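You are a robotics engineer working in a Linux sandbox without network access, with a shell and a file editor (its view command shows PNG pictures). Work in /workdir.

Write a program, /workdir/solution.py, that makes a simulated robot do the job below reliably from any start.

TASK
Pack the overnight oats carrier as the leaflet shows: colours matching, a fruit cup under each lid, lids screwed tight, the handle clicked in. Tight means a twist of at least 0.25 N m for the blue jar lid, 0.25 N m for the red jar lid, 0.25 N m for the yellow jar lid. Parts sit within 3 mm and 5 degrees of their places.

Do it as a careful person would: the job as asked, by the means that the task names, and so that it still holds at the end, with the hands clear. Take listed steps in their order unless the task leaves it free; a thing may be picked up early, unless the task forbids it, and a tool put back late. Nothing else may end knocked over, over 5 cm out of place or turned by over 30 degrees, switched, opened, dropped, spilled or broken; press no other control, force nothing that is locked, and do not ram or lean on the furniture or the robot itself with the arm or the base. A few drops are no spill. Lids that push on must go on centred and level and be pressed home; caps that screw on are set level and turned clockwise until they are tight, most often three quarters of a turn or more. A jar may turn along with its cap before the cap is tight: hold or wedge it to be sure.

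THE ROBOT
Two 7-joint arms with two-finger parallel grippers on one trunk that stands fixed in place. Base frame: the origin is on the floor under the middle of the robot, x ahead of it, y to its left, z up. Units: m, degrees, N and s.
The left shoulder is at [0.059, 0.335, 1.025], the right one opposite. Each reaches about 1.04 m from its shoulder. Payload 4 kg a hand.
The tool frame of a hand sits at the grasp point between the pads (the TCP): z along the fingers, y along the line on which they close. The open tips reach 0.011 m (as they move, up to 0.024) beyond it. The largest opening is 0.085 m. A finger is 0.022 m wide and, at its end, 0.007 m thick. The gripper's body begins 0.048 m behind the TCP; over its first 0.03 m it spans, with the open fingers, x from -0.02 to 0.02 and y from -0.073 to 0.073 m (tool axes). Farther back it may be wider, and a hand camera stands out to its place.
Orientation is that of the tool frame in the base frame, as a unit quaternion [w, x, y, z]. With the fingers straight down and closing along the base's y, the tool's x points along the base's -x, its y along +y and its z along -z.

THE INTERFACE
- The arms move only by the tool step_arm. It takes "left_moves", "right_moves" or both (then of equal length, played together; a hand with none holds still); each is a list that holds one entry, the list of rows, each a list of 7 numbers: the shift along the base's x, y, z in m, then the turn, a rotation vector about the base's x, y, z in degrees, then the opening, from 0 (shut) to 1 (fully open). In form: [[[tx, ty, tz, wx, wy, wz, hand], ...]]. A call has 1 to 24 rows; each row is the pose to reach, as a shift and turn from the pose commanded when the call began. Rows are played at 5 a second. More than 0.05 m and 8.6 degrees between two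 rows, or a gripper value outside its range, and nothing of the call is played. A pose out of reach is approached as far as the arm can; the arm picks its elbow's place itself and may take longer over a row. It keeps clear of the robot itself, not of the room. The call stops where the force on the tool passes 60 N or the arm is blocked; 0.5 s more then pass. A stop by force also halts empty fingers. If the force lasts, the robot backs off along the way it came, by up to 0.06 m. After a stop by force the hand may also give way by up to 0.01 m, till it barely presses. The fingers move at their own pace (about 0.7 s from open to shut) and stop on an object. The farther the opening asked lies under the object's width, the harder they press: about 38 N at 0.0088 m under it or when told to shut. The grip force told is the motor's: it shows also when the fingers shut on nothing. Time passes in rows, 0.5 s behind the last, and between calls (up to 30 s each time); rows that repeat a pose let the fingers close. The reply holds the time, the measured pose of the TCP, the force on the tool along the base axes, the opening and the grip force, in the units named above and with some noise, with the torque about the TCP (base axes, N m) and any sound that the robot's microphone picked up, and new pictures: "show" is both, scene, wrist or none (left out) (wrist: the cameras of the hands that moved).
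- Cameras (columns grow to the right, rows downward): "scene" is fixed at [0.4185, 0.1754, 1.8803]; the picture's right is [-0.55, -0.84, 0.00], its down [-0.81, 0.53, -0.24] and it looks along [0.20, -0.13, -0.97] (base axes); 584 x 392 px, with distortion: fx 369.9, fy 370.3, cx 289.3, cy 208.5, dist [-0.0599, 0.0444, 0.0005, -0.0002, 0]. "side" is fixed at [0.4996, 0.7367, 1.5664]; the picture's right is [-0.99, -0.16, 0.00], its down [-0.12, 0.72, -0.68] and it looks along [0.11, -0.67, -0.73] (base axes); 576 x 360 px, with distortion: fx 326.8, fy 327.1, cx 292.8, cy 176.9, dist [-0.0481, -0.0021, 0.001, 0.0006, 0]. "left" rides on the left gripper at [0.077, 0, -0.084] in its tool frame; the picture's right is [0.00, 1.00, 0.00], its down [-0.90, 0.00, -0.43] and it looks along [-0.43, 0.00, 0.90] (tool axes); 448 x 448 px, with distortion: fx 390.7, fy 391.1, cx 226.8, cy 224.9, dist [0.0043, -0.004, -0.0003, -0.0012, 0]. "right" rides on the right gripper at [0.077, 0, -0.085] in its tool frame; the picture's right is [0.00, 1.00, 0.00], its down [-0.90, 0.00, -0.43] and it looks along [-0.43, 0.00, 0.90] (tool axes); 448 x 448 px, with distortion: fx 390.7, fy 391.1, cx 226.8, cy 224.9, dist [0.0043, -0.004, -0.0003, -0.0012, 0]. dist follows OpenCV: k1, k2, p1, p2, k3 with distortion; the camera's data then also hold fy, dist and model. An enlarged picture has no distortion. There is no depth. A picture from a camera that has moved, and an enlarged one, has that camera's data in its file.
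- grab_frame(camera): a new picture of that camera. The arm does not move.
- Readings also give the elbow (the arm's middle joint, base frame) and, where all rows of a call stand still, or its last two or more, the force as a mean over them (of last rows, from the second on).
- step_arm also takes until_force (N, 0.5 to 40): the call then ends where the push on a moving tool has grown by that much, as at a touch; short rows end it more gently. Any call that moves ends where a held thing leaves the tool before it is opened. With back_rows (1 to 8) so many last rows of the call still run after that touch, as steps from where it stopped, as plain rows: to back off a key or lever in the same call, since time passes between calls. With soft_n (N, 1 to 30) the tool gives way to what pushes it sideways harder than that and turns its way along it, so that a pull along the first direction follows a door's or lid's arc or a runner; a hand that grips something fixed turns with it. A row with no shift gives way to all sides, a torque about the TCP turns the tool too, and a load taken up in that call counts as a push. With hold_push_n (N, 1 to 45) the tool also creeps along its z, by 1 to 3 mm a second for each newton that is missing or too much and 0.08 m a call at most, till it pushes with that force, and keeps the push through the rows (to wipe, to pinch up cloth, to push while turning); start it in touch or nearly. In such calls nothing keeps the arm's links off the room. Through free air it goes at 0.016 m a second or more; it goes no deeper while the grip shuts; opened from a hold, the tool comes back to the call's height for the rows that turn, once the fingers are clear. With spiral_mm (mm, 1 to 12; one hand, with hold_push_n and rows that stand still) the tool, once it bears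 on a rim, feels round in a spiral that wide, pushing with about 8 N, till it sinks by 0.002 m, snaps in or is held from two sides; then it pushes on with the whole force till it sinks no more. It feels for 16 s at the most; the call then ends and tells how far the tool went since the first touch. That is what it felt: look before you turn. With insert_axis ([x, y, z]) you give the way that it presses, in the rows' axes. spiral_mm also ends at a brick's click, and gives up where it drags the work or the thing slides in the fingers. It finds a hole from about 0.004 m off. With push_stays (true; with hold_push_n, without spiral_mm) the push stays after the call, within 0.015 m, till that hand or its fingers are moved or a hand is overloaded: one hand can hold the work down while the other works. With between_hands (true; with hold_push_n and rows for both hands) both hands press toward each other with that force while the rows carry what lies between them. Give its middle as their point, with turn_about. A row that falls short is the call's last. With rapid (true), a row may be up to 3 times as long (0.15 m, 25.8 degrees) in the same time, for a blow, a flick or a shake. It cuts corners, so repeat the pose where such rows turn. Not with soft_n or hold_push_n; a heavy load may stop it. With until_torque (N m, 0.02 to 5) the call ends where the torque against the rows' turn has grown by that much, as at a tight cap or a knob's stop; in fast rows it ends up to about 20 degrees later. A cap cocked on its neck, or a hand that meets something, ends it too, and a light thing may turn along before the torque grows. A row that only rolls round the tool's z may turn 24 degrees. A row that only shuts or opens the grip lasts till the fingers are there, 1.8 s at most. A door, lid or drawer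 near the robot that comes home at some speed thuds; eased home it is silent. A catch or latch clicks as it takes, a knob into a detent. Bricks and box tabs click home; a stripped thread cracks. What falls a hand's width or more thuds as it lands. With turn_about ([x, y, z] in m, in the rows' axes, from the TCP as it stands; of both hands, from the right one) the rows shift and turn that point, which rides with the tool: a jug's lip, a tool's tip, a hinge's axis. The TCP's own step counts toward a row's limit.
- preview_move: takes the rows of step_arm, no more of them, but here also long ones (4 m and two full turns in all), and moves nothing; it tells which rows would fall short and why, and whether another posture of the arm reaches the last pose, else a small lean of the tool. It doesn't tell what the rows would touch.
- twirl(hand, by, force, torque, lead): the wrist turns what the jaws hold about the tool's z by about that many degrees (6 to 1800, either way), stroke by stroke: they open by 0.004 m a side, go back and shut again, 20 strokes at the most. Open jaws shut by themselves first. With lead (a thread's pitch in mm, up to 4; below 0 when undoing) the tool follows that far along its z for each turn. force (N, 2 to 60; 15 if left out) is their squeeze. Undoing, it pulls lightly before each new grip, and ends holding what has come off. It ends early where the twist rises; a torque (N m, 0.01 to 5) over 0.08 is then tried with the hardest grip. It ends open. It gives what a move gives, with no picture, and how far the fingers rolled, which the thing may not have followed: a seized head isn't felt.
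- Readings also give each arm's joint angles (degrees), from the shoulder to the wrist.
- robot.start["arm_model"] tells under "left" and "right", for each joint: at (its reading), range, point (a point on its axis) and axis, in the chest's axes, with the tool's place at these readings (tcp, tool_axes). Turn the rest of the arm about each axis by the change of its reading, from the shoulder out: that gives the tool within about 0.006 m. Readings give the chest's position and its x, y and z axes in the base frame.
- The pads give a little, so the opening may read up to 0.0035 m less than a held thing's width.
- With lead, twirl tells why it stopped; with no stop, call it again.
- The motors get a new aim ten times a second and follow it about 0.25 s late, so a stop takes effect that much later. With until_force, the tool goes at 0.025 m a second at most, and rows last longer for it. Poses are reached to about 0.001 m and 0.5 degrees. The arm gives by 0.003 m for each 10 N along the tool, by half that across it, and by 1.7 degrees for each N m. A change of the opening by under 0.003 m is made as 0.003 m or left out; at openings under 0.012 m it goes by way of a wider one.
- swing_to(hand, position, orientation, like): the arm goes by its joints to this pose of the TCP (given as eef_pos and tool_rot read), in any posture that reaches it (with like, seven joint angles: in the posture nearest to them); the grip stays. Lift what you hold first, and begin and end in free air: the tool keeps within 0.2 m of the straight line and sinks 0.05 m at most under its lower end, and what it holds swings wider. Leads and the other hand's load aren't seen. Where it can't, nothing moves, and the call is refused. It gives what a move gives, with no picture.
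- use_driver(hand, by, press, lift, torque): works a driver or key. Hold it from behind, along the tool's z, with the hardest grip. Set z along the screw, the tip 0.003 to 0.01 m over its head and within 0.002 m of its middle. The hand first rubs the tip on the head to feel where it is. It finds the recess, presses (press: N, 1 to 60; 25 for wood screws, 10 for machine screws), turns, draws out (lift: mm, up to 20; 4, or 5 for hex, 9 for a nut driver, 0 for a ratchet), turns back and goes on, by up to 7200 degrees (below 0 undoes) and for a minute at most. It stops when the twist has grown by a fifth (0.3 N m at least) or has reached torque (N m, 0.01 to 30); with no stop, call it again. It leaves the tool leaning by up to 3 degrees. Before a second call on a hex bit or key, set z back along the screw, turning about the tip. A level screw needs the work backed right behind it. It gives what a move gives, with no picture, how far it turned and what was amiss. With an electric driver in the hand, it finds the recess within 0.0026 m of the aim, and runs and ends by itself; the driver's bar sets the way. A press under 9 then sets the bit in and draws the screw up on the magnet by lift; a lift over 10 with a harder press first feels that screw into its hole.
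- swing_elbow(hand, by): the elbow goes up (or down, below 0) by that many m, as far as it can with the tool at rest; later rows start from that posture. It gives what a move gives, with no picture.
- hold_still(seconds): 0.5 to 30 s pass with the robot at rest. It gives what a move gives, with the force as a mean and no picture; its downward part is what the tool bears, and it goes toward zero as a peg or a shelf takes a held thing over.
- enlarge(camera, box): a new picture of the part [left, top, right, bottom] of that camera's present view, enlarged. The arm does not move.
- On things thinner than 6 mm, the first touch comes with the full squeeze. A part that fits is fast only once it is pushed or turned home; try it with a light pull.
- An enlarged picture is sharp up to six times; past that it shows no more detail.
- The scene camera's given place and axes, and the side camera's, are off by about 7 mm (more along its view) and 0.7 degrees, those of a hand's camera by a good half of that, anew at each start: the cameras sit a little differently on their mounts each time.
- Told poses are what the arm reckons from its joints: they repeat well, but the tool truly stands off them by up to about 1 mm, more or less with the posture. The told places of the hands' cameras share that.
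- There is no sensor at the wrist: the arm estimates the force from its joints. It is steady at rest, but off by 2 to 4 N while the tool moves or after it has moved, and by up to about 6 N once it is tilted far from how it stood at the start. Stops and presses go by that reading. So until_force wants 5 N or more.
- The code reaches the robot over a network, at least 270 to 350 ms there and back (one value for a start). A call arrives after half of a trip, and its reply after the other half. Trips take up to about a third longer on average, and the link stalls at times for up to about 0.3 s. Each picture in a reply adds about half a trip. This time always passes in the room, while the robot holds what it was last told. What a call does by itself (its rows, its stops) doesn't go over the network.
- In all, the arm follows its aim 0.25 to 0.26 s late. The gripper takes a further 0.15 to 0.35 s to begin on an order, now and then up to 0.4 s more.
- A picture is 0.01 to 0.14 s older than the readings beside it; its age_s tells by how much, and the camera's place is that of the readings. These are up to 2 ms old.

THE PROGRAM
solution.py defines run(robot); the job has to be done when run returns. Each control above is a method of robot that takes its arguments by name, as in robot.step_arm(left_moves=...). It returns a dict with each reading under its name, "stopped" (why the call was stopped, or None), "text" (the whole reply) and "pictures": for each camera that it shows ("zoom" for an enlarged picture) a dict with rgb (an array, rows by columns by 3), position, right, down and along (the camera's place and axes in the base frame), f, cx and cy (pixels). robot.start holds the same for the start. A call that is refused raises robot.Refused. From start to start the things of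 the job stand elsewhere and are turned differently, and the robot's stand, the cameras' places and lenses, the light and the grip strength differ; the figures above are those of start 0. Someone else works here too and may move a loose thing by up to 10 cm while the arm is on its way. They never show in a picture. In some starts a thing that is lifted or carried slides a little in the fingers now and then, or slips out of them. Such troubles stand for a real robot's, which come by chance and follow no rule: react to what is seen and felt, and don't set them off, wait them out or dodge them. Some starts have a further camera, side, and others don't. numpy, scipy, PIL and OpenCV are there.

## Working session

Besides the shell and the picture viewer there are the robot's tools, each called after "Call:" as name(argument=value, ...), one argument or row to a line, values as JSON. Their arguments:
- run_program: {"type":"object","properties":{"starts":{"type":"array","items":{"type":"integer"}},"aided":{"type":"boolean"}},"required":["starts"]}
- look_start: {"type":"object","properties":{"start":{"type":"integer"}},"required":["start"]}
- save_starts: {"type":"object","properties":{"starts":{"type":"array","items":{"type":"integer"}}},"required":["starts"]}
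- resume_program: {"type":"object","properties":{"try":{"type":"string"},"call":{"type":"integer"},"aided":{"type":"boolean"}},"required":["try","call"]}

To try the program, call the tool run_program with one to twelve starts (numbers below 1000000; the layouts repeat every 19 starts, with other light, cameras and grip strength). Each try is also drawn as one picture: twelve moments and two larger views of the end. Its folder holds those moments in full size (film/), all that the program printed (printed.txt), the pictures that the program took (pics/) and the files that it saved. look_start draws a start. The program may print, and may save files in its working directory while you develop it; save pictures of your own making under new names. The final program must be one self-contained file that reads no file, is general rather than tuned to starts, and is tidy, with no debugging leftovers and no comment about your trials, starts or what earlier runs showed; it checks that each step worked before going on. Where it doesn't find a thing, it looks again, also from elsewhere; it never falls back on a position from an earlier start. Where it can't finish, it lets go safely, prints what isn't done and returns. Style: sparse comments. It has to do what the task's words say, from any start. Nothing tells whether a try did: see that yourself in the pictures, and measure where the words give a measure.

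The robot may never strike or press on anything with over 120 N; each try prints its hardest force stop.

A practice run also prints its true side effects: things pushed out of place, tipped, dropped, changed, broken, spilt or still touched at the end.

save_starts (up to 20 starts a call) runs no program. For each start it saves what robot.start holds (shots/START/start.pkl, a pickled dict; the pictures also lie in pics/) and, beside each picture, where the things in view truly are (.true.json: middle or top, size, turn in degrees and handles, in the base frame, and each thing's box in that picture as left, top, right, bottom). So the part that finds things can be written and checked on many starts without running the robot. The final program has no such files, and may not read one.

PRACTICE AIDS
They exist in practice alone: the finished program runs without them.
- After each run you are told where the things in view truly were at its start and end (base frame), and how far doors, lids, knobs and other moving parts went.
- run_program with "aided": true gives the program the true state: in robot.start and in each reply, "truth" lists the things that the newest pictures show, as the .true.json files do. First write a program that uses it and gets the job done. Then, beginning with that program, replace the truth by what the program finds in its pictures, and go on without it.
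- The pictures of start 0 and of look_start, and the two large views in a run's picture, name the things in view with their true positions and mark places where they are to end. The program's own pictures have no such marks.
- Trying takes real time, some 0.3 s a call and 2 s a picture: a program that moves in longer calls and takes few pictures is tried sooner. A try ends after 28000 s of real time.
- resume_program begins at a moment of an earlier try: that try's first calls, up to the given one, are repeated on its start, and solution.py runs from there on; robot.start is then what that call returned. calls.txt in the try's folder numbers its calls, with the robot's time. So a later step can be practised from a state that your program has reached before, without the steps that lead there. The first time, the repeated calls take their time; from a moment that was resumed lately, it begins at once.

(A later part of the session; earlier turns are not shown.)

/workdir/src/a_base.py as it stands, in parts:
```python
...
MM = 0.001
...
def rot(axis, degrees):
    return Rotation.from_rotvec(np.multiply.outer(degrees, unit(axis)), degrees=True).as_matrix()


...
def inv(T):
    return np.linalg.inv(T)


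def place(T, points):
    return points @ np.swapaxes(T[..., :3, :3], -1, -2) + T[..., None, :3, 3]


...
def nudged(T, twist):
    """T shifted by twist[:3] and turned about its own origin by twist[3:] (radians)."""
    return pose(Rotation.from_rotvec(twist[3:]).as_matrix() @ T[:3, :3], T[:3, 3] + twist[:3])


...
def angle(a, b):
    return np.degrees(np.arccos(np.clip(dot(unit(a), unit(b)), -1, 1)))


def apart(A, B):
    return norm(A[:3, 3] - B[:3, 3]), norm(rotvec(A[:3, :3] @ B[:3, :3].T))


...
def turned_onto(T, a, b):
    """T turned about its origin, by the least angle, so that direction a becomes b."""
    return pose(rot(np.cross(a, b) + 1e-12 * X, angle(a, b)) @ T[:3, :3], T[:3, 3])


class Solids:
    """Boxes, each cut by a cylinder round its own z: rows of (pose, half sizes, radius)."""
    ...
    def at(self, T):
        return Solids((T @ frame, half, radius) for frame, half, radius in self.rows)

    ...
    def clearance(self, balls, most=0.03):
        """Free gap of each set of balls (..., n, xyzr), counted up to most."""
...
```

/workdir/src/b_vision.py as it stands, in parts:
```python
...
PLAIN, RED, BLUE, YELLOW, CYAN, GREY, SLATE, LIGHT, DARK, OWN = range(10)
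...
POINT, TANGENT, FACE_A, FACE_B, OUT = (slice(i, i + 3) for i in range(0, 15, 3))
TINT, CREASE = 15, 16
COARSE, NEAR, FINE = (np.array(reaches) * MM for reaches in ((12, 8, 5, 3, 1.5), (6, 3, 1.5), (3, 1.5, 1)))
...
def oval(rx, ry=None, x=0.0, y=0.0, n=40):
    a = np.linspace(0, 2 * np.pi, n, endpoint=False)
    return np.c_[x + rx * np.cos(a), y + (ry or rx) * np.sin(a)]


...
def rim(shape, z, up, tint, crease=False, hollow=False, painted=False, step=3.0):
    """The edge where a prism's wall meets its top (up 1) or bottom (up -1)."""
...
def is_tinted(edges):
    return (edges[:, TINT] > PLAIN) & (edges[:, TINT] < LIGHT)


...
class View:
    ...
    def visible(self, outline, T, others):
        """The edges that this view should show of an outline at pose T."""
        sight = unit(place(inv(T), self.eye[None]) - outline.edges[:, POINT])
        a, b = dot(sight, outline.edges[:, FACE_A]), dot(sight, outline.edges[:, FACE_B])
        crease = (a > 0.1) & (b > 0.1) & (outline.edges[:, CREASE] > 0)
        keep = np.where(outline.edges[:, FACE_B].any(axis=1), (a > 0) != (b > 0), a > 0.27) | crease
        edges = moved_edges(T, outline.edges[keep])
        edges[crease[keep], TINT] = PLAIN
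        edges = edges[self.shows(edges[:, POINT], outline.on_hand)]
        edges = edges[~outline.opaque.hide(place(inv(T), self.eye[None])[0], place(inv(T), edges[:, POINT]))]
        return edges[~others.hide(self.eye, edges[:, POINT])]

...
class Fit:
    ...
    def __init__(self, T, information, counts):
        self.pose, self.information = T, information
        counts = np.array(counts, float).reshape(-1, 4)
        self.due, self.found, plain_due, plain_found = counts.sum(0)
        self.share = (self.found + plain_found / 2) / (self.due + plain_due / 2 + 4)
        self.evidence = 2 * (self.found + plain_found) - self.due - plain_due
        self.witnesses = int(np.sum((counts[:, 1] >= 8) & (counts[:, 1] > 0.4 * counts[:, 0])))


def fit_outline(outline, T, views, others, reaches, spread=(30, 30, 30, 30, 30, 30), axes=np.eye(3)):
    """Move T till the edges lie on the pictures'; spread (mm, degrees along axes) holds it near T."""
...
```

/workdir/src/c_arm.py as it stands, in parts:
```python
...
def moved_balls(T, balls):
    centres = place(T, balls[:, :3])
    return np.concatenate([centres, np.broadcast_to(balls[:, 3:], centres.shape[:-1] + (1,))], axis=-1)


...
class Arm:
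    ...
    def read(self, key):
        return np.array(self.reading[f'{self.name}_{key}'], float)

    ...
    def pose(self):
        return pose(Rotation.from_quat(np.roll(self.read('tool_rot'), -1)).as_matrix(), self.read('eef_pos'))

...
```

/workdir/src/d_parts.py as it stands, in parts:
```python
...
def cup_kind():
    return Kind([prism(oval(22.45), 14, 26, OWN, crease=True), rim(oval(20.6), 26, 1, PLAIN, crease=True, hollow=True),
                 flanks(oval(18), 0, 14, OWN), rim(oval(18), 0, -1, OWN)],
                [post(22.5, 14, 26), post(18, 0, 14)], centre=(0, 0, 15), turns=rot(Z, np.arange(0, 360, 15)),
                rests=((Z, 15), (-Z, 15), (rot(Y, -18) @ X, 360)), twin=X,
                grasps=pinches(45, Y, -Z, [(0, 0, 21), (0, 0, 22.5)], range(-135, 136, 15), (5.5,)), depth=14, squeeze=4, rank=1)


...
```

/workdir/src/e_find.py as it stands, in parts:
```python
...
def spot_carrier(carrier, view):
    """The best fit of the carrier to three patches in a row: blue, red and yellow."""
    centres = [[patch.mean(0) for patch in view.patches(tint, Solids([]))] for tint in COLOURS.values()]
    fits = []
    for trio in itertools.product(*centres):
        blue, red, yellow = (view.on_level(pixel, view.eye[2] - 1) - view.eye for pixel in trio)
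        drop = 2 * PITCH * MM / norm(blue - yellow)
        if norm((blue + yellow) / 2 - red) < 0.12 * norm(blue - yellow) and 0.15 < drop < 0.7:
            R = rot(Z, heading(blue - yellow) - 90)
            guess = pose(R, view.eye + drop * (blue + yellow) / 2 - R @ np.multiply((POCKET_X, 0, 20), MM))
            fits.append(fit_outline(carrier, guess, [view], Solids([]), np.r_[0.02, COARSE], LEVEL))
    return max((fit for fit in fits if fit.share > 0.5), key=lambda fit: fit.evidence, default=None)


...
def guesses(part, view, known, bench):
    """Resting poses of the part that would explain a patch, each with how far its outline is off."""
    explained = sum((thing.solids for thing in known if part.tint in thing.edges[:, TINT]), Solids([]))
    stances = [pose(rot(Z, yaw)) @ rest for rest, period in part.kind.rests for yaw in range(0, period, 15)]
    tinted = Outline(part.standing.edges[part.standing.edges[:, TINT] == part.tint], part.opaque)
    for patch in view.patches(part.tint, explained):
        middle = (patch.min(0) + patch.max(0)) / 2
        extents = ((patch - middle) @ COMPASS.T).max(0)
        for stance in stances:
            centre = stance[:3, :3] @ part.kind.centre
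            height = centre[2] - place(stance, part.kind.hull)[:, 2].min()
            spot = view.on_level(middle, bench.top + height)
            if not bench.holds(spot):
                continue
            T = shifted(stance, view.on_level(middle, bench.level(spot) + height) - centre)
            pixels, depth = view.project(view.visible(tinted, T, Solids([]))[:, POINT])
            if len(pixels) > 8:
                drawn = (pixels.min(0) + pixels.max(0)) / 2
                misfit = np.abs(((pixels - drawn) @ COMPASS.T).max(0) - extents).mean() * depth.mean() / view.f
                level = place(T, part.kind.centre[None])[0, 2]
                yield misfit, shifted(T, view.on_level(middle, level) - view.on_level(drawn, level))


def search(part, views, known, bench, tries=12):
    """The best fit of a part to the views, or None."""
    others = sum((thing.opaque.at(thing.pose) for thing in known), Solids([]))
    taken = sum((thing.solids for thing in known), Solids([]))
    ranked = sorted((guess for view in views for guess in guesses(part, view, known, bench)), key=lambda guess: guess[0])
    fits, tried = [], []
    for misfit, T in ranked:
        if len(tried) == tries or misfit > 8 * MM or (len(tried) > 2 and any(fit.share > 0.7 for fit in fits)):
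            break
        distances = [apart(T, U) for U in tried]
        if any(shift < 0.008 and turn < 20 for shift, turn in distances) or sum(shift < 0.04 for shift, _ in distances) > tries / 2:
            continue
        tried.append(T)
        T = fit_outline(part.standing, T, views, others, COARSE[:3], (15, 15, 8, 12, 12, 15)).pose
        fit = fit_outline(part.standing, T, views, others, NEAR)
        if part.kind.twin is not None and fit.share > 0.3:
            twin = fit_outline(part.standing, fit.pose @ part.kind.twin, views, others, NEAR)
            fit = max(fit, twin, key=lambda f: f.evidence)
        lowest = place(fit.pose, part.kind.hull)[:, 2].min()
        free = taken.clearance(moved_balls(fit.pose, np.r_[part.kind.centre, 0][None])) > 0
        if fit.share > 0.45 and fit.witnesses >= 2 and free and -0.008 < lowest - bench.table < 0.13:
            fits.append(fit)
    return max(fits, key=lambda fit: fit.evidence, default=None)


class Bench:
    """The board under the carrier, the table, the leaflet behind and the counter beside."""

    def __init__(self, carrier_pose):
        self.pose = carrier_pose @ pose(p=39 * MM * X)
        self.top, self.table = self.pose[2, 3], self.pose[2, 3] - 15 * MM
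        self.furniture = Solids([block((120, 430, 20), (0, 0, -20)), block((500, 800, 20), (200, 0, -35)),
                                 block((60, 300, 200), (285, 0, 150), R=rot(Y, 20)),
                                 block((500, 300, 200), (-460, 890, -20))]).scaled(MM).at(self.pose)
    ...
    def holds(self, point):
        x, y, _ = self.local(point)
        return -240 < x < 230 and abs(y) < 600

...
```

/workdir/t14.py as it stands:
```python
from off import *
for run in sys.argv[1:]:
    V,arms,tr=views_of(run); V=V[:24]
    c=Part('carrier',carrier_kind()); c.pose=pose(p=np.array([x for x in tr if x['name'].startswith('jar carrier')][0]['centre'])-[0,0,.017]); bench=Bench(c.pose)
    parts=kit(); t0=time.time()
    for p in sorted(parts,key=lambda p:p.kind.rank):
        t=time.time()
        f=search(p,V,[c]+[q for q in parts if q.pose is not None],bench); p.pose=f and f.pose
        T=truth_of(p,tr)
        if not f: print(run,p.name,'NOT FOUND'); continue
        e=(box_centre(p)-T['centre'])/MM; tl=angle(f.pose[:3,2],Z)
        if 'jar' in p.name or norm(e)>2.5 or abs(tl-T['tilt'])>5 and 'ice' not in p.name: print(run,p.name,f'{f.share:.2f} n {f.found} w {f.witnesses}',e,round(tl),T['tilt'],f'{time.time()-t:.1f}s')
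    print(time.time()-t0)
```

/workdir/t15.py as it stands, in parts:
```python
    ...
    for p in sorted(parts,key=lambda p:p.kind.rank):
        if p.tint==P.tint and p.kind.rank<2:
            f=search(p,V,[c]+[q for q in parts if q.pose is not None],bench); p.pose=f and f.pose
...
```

View /workdir/v/a.png

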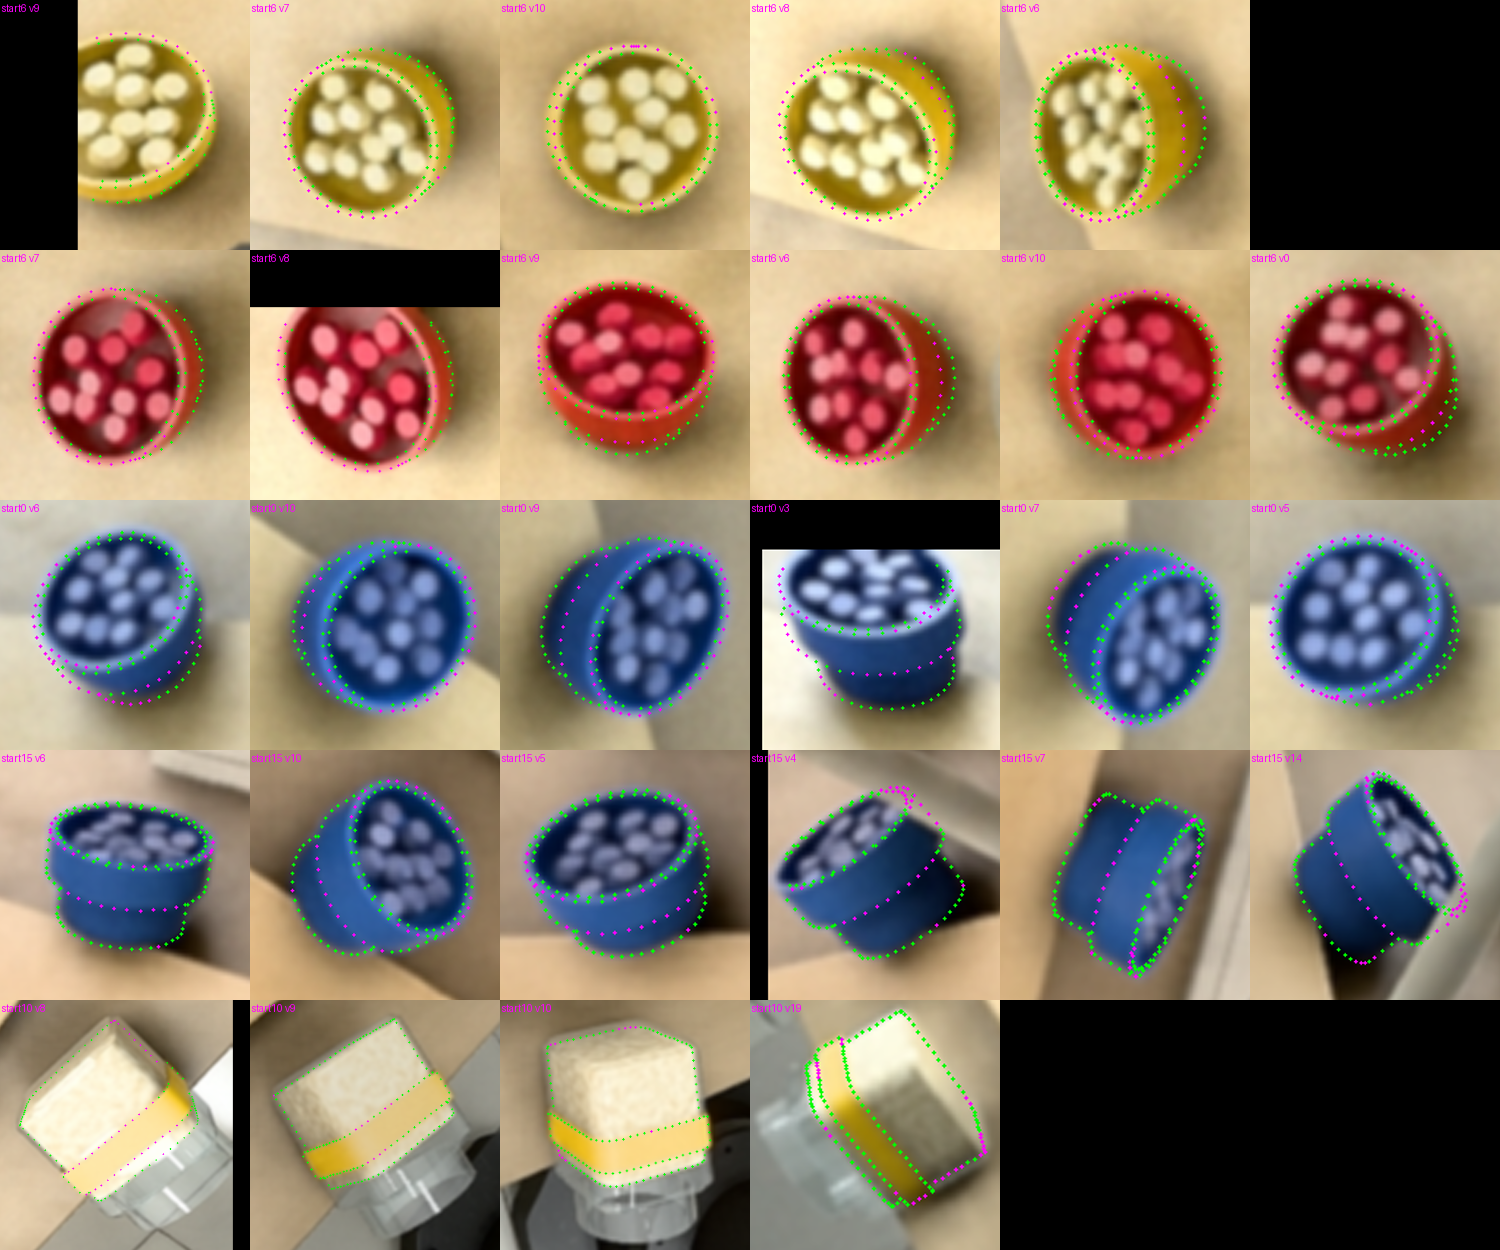

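```bash
cd /workdir && python3 - <<'EOF'
s=open('src/b_vision.py').read()
s=s.replace("""        edges[crease[keep], TINT] = PLAIN
""","""        edges[crease[keep] & is_tinted(edges), TINT] = PLAIN
        edges[crease[keep], OUT] = edges[crease[keep], FACE_A]
""")
open('src/b_vision.py','w').write(s)
s=open('src/d_parts.py').read()
s=s.replace("rim(oval(20.6), 26, 1, PLAIN, crease=True, hollow=True)","rim(oval(20.6), 26, 1, LIGHT, crease=True, hollow=True, step=1.5)")
open('src/d_parts.py','w').write(s)
s=open('src/e_find.py').read()
a=s.index("def search("); b=s.index("class Bench")
s=s[:a]+'''def polish(part, fit, views, others):
    """Try neighbouring stances of a fit, and prefer a level one where it does nearly as well."""
    def refit(T, reaches=NEAR, *spread):
        return fit_outline(part.standing, T, views, others, reaches, *spread)
    centre = pose(p=part.kind.centre)
    if part.kind.twin is not None:
        fit = max(fit, refit(fit.pose @ part.kind.twin), key=lambda f: f.evidence)
    for axis in (X, Y, -X, -Y):
        if fit.share < 0.7:
            tipped = nudged(fit.pose @ centre, np.r_[0, 0, 0, 0.4 * axis]) @ inv(centre)
            fit = max(fit, refit(tipped), key=lambda f: f.evidence)
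    axes = np.vstack([fit.pose[:3, :3].T, -fit.pose[:3, :3].T])
    up = axes[axes[:, 2].argmax()]
    if angle(up, Z) < 15:
        level = refit(turned_onto(fit.pose @ centre, up, Z) @ inv(centre), FINE, (30, 30, 30, 0.02, 0.02, 30))
        if level.share > fit.share - 0.06:
            return level
    return fit


def search(part, views, known, bench, tries=14):
    """The best fit of a part to the views, or None."""
    others = sum((thing.opaque.at(thing.pose) for thing in known), Solids([]))
    taken = sum((thing.solids for thing in known), Solids([]))
    ranked = sorted((guess for view in views for guess in guesses(part, view, known, bench)), key=lambda guess: guess[0])
    fits, tried = [], []
    for misfit, T in ranked:
        if len(tried) == tries or misfit > 10 * MM or (len(tried) > 2 and any(fit.share > 0.7 for fit in fits)):
            break
        distances = [apart(T, U) for U in tried]
        if any(shift < 0.008 and turn < 20 for shift, turn in distances) or sum(shift < 0.04 for shift, _ in distances) > 5:
            continue
        tried.append(T)
        T = fit_outline(part.standing, T, views, others, COARSE[:3], (15, 15, 8, 12, 12, 15)).pose
        fits.append(fit_outline(part.standing, T, views, others, NEAR))
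    for fit in sorted(fits, key=lambda fit: -fit.share * np.sqrt(fit.found))[:3]:
        fit = polish(part, fit, views, others) if fit.share > 0.3 else fit
        lowest = place(fit.pose, part.kind.hull)[:, 2].min()
        free = taken.clearance(moved_balls(fit.pose, np.r_[part.kind.centre, 0][None])) > 0
        if fit.share > 0.5 and fit.witnesses >= 2 and free and -0.008 < lowest - bench.table < 0.13:
            return fit
    return None


'''+s[b:]
open('src/e_find.py','w').write(s)
EOF
sed -i "s/if 'jar' in p.name or norm(e)>2.5/if 'jar' in p.name or 'cup' in p.name or norm(e)>2.5/" t14.py
(python3 t14.py 011_start0 011_start6 > /tmp/a & python3 t14.py 011_start10 011_start15 > /tmp/b; wait; cat /tmp/a /tmp/b); sed -i "s/for run,name in .*/for run,name in (('011_start10','yellow jar'),):/; s/p.kind.rank<2/p.kind.rank<3/" t15.py; python3 t15.py
```

```text
011_start0 blue cup 0.71 n 365.0 w 11 [ 0.33  0.81 -0.26] 0 0 1.9s
011_start0 red cup 0.74 n 236.0 w 7 [ 1.03  0.57 -0.12] 0 0 0.6s
011_start0 yellow cup 0.77 n 246.0 w 6 [ 0.75  0.65 -0.61] 0 0 0.6s
011_start0 blue jar 0.81 n 142.0 w 4 [1.33 0.19 0.01] 0 0 0.5s
011_start0 red jar 0.81 n 142.0 w 4 [1.05 0.55 0.75] 90 89 0.4s
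011_start0 yellow jar 0.84 n 265.0 w 7 [ 0.1  -0.3   0.43] 90 90 0.6s
16.043359756469727
011_start6 blue cup 0.66 n 274.0 w 6 [-1.24 -0.19  7.19] 157 0 1.8s
011_start6 red cup 0.70 n 245.0 w 8 [-0.01  0.05  0.87] 0 0 0.7s
011_start6 yellow cup 0.72 n 170.0 w 5 [-0.07 -0.08  0.71] 0 0 1.7s
011_start6 blue jar 0.87 n 374.0 w 9 [ 0.19 -0.02  0.48] 0 0 0.8s
011_start6 red jar 0.90 n 104.0 w 3 [ 0.09 -0.05  0.97] 0 0 0.5s
011_start6 yellow jar 0.91 n 334.0 w 9 [ 0.31 -0.07  0.34] 0 0 0.8s
16.702154636383057
011_start10 blue cup 0.79 n 416.0 w 12 [-0.29 -0.06  0.86] 0 0 0.8s
011_start10 red cup 0.77 n 221.0 w 7 [-0.69 -0.04  0.87] 0 0 0.6s
011_start10 yellow cup 0.76 n 194.0 w 5 [-0.58 -0.23  0.06] 0 0 0.7s
011_start10 blue jar 0.92 n 93.0 w 3 [-0.75 -0.3   0.53] 90 89 0.4s
011_start10 red jar 0.92 n 179.0 w 3 [-0.15  0.23 -0.2 ] 27 27 0.5s
011_start10 yellow jar NOT FOUND
17.53431749343872
011_start15 blue cup 0.51 n 316.0 w 7 [ 1.26 -1.12  6.74] 161 32 2.0s
011_start15 red cup 0.73 n 271.0 w 9 [-0.25  0.3   0.49] 0 0 0.7s
011_start15 yellow cup 0.78 n 192.0 w 5 [-0.16  0.24 -0.39] 0 0 0.7s
011_start15 blue jar 0.78 n 136.0 w 4 [0.35 0.2  0.09] 0 0 0.5s
011_start15 red jar 0.88 n 125.0 w 4 [0.32 0.73 1.36] 90 89 0.5s
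011_start15 yellow jar 0.93 n 313.0 w 7 [-0.26  0.25  0.15] 0 0 0.7s
14.75836181640625
011_start10 {'name': 'yellow oats jar', 'centre': [0.516, 0.401, 0.765], 'size': [0.051, 0.051, 0.07], 'yaw': -99.0, 'tilt': 89, 'foot_top_z': [0.739, 0.791]}
 2.6 v17 [ 339. -500.   -1.] 90 -90 -> [ 366. -491.   -8.] 116 -175 0.34 0
 2.6 v17 [ 339. -500.   -1.] 90 90 -> [ 368. -521.   -6.] 40 123 0.28 0
 2.7 v17 [ 329. -503.   -1.] 90 120 -> [ 337. -481.  -20.] 103 -19 0.17 0
 2.7 v17 [ 329. -503.   -1.] 90 -60 -> [ 369. -495.  -16.] 127 177 0.33 0
 2.7 v17 [ 326. -507.   -1.] 90 150 -> [ 332. -510.   12.] 62 -108 0.15 0
 2.7 v17 [ 326. -507.   -1.] 90 -30 -> [ 326. -483.   -9.] 90 -30 0.14 0
 2.7 v17 [ 333. -501.   -1.] 90 105 -> [ 359. -490.  -24.] 78 144 0.22 0
 2.7 v17 [ 333. -501.   -1.] 90 -75 -> [ 373. -515.  -13.] 125 177 0.32 0
 2.8 v19 [ 378. -489.    8.] 0 60 -> [ 372. -487.   13.] 15 89 0.32 0
 2.8 v19 [ 376. -490.   10.] 180 60 -> [ 377. -502.   18.] 149 44 0.36 0
 2.8 v17 [ 377. -494.    8.] 0 0 -> [ 372. -488.   13.] 14 -1 0.34 0
 2.8 v17 [ 375. -495.   10.] 180 0 -> [ 367. -491.   -9.] 117 -38 0.35 0
 2.9 v19 [ 341. -527.   -1.] 90 -75 -> [ 367. -519.  -14.] 110 -117 0.31 0
 2.9 v19 [ 341. -527.   -1.] 90 105 -> [ 366. -531.   -9.] 68 -117 0.29 1
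 3.0 v17 [ 326. -505.   -1.] 90 135 -> [ 336. -484.  -20.] 109 -10 0.16 0
 3.0 v17 [ 326. -505.   -1.] 90 -45 -> [ 360. -491.  -18.] 115 -161 0.26 0
```

```bash
cd /workdir && python3 - <<'EOF'
s=open('src/e_find.py').read()
s=s.replace("""    stances = [pose(rot(Z, yaw)) @ rest for rest, period in part.kind.rests for yaw in range(0, period, 15)]
""","""    stances = [(rarity, pose(rot(Z, yaw)) @ rest) for rarity, (rest, period) in enumerate(part.kind.rests)
               for yaw in range(0, period, 15)]
""").replace("for stance in stances:","for rarity, stance in stances:").replace("yield misfit, shifted","yield misfit + rarity * MM, shifted")
s=s.replace("""    fits, tried = [], []
    for misfit, T in ranked:
        if len(tried) == tries or misfit > 10 * MM or (len(tried) > 2 and any(fit.share > 0.7 for fit in fits)):""","""    fits, tried = [], []
    for misfit, T in ranked:
        if len(tried) == tries or misfit > 10 * MM or (len(tried) > 2 and any(fit.share > 0.72 for fit in fits)):""")
a=s.index("    for fit in sorted(fits, key=lambda fit: -fit.share"); b=s.index("class Bench")
s=s[:a]+'''
    def plausible(fit):
        lowest = place(fit.pose, part.kind.hull)[:, 2].min()
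        free = taken.clearance(moved_balls(fit.pose, np.r_[part.kind.centre, 0][None])) > 0
        return fit.share > 0.5 and fit.witnesses >= 2 and free and -0.008 < lowest - bench.table < 0.13
    fits = sorted((fit for fit in fits if fit.share > 0.3), key=lambda fit: -fit.merit)
    fits = [polish(part, fit, views, others) for fit in fits[:1 if fits and fits[0].share > 0.72 else 3]]
    return max(filter(plausible, fits), key=lambda fit: fit.merit, default=None)


'''+s[b:]
s=s.replace("key=lambda f: f.evidence","key=lambda f: f.merit").replace("key=lambda fit: fit.evidence","key=lambda fit: fit.merit")
s=s.replace("return -240 < x < 230 and abs(y) < 600","return -240 < x < (160 if abs(y) < 280 else 230) and abs(y) < 600")
open('src/e_find.py','w').write(s)
s=open('src/b_vision.py').read()
s=s.replace("self.evidence = 2 * (self.found + plain_found) - self.due - plain_due","self.merit = self.share * (self.found + plain_found) ** 0.2")
open('src/b_vision.py','w').write(s)
EOF
sed -i "s/if 'jar' in p.name or 'cup' in p.name or norm(e)>2.5/if f.share<.65 or norm(e)>2/" t14.py
(python3 t14.py 011_start0 011_start6 > /tmp/a & python3 t14.py 011_start10 011_start15 > /tmp/b; wait; cat /tmp/a /tmp/b); python3 t15.py
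```

```text
011_start0 handle 0.60 n 638.0 w 11 [-0.27  0.96  1.13] 0 0 6.3s
17.88557744026184
011_start6 blue cup 0.66 n 274.0 w 6 [-1.24 -0.19  7.19] 157 0 1.9s
14.994343996047974
14.94361686706543
12.964303970336914
011_start10 {'name': 'yellow oats jar', 'centre': [0.516, 0.401, 0.765], 'size': [0.051, 0.051, 0.07], 'yaw': -99.0, 'tilt': 89, 'foot_top_z': [0.739, 0.791]}
 2.8 v19 [ 378. -489.    8.] 0 60 -> [ 372. -487.   13.] 15 89 0.32 0
 2.8 v17 [ 377. -494.    8.] 0 0 -> [ 372. -488.   13.] 14 -1 0.34 0
 4.1 v10 [-28. -19.   8.] 0 15 -> [-23. -17.  -2.] 43 15 0.34 0
 4.1 v19 [ 2. -3. -1.] 90 75 -> [1. 0. 1.] 91 30 0.58 3
 4.1 v19 [ 2. -3. -1.] 90 -105 -> [1. 0. 2.] 89 -1 0.82 3
 4.3 v9 [-11.  -1.   8.] 0 15 -> [-12.  -6.  -8.] 36 43 0.20 0
 4.4 v19 [ 1. -2. -1.] 90 90 -> [1. 0. 1.] 91 28 0.59 3
 4.4 v19 [ 1. -2. -1.] 90 -90 -> [1. 0. 2.] 89 -3 0.82 3
 4.6 v19 [ 378. -495.    8.] 0 30 -> [ 382. -501.    4.] 4 51 0.34 0
 4.7 v13 [ 383. -370.   -1.] 90 -45 -> [ 380. -369.    6.] 92 137 0.30 0
 4.7 v13 [ 383. -370.   -1.] 90 135 -> [ 373. -370.    0.] 103 66 0.37 0
 4.8 v19 [ 376. -490.   10.] 180 60 -> [ 377. -502.   18.] 149 44 0.36 0
 4.8 v17 [ 375. -495.   10.] 180 0 -> [ 367. -491.   -9.] 117 -38 0.35 0
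 5.0 v13 [ 338. -332.   -1.] 90 60 -> [ 351. -327.  -20.] 94 -47 0.22 0
 5.0 v13 [ 338. -332.   -1.] 90 -120 -> [ 364. -334.  -25.] 103 142 0.30 0
 5.1 v19 [-0. -2. -1.] 90 105 -> [1. 0. 1.] 91 27 0.59 3
```

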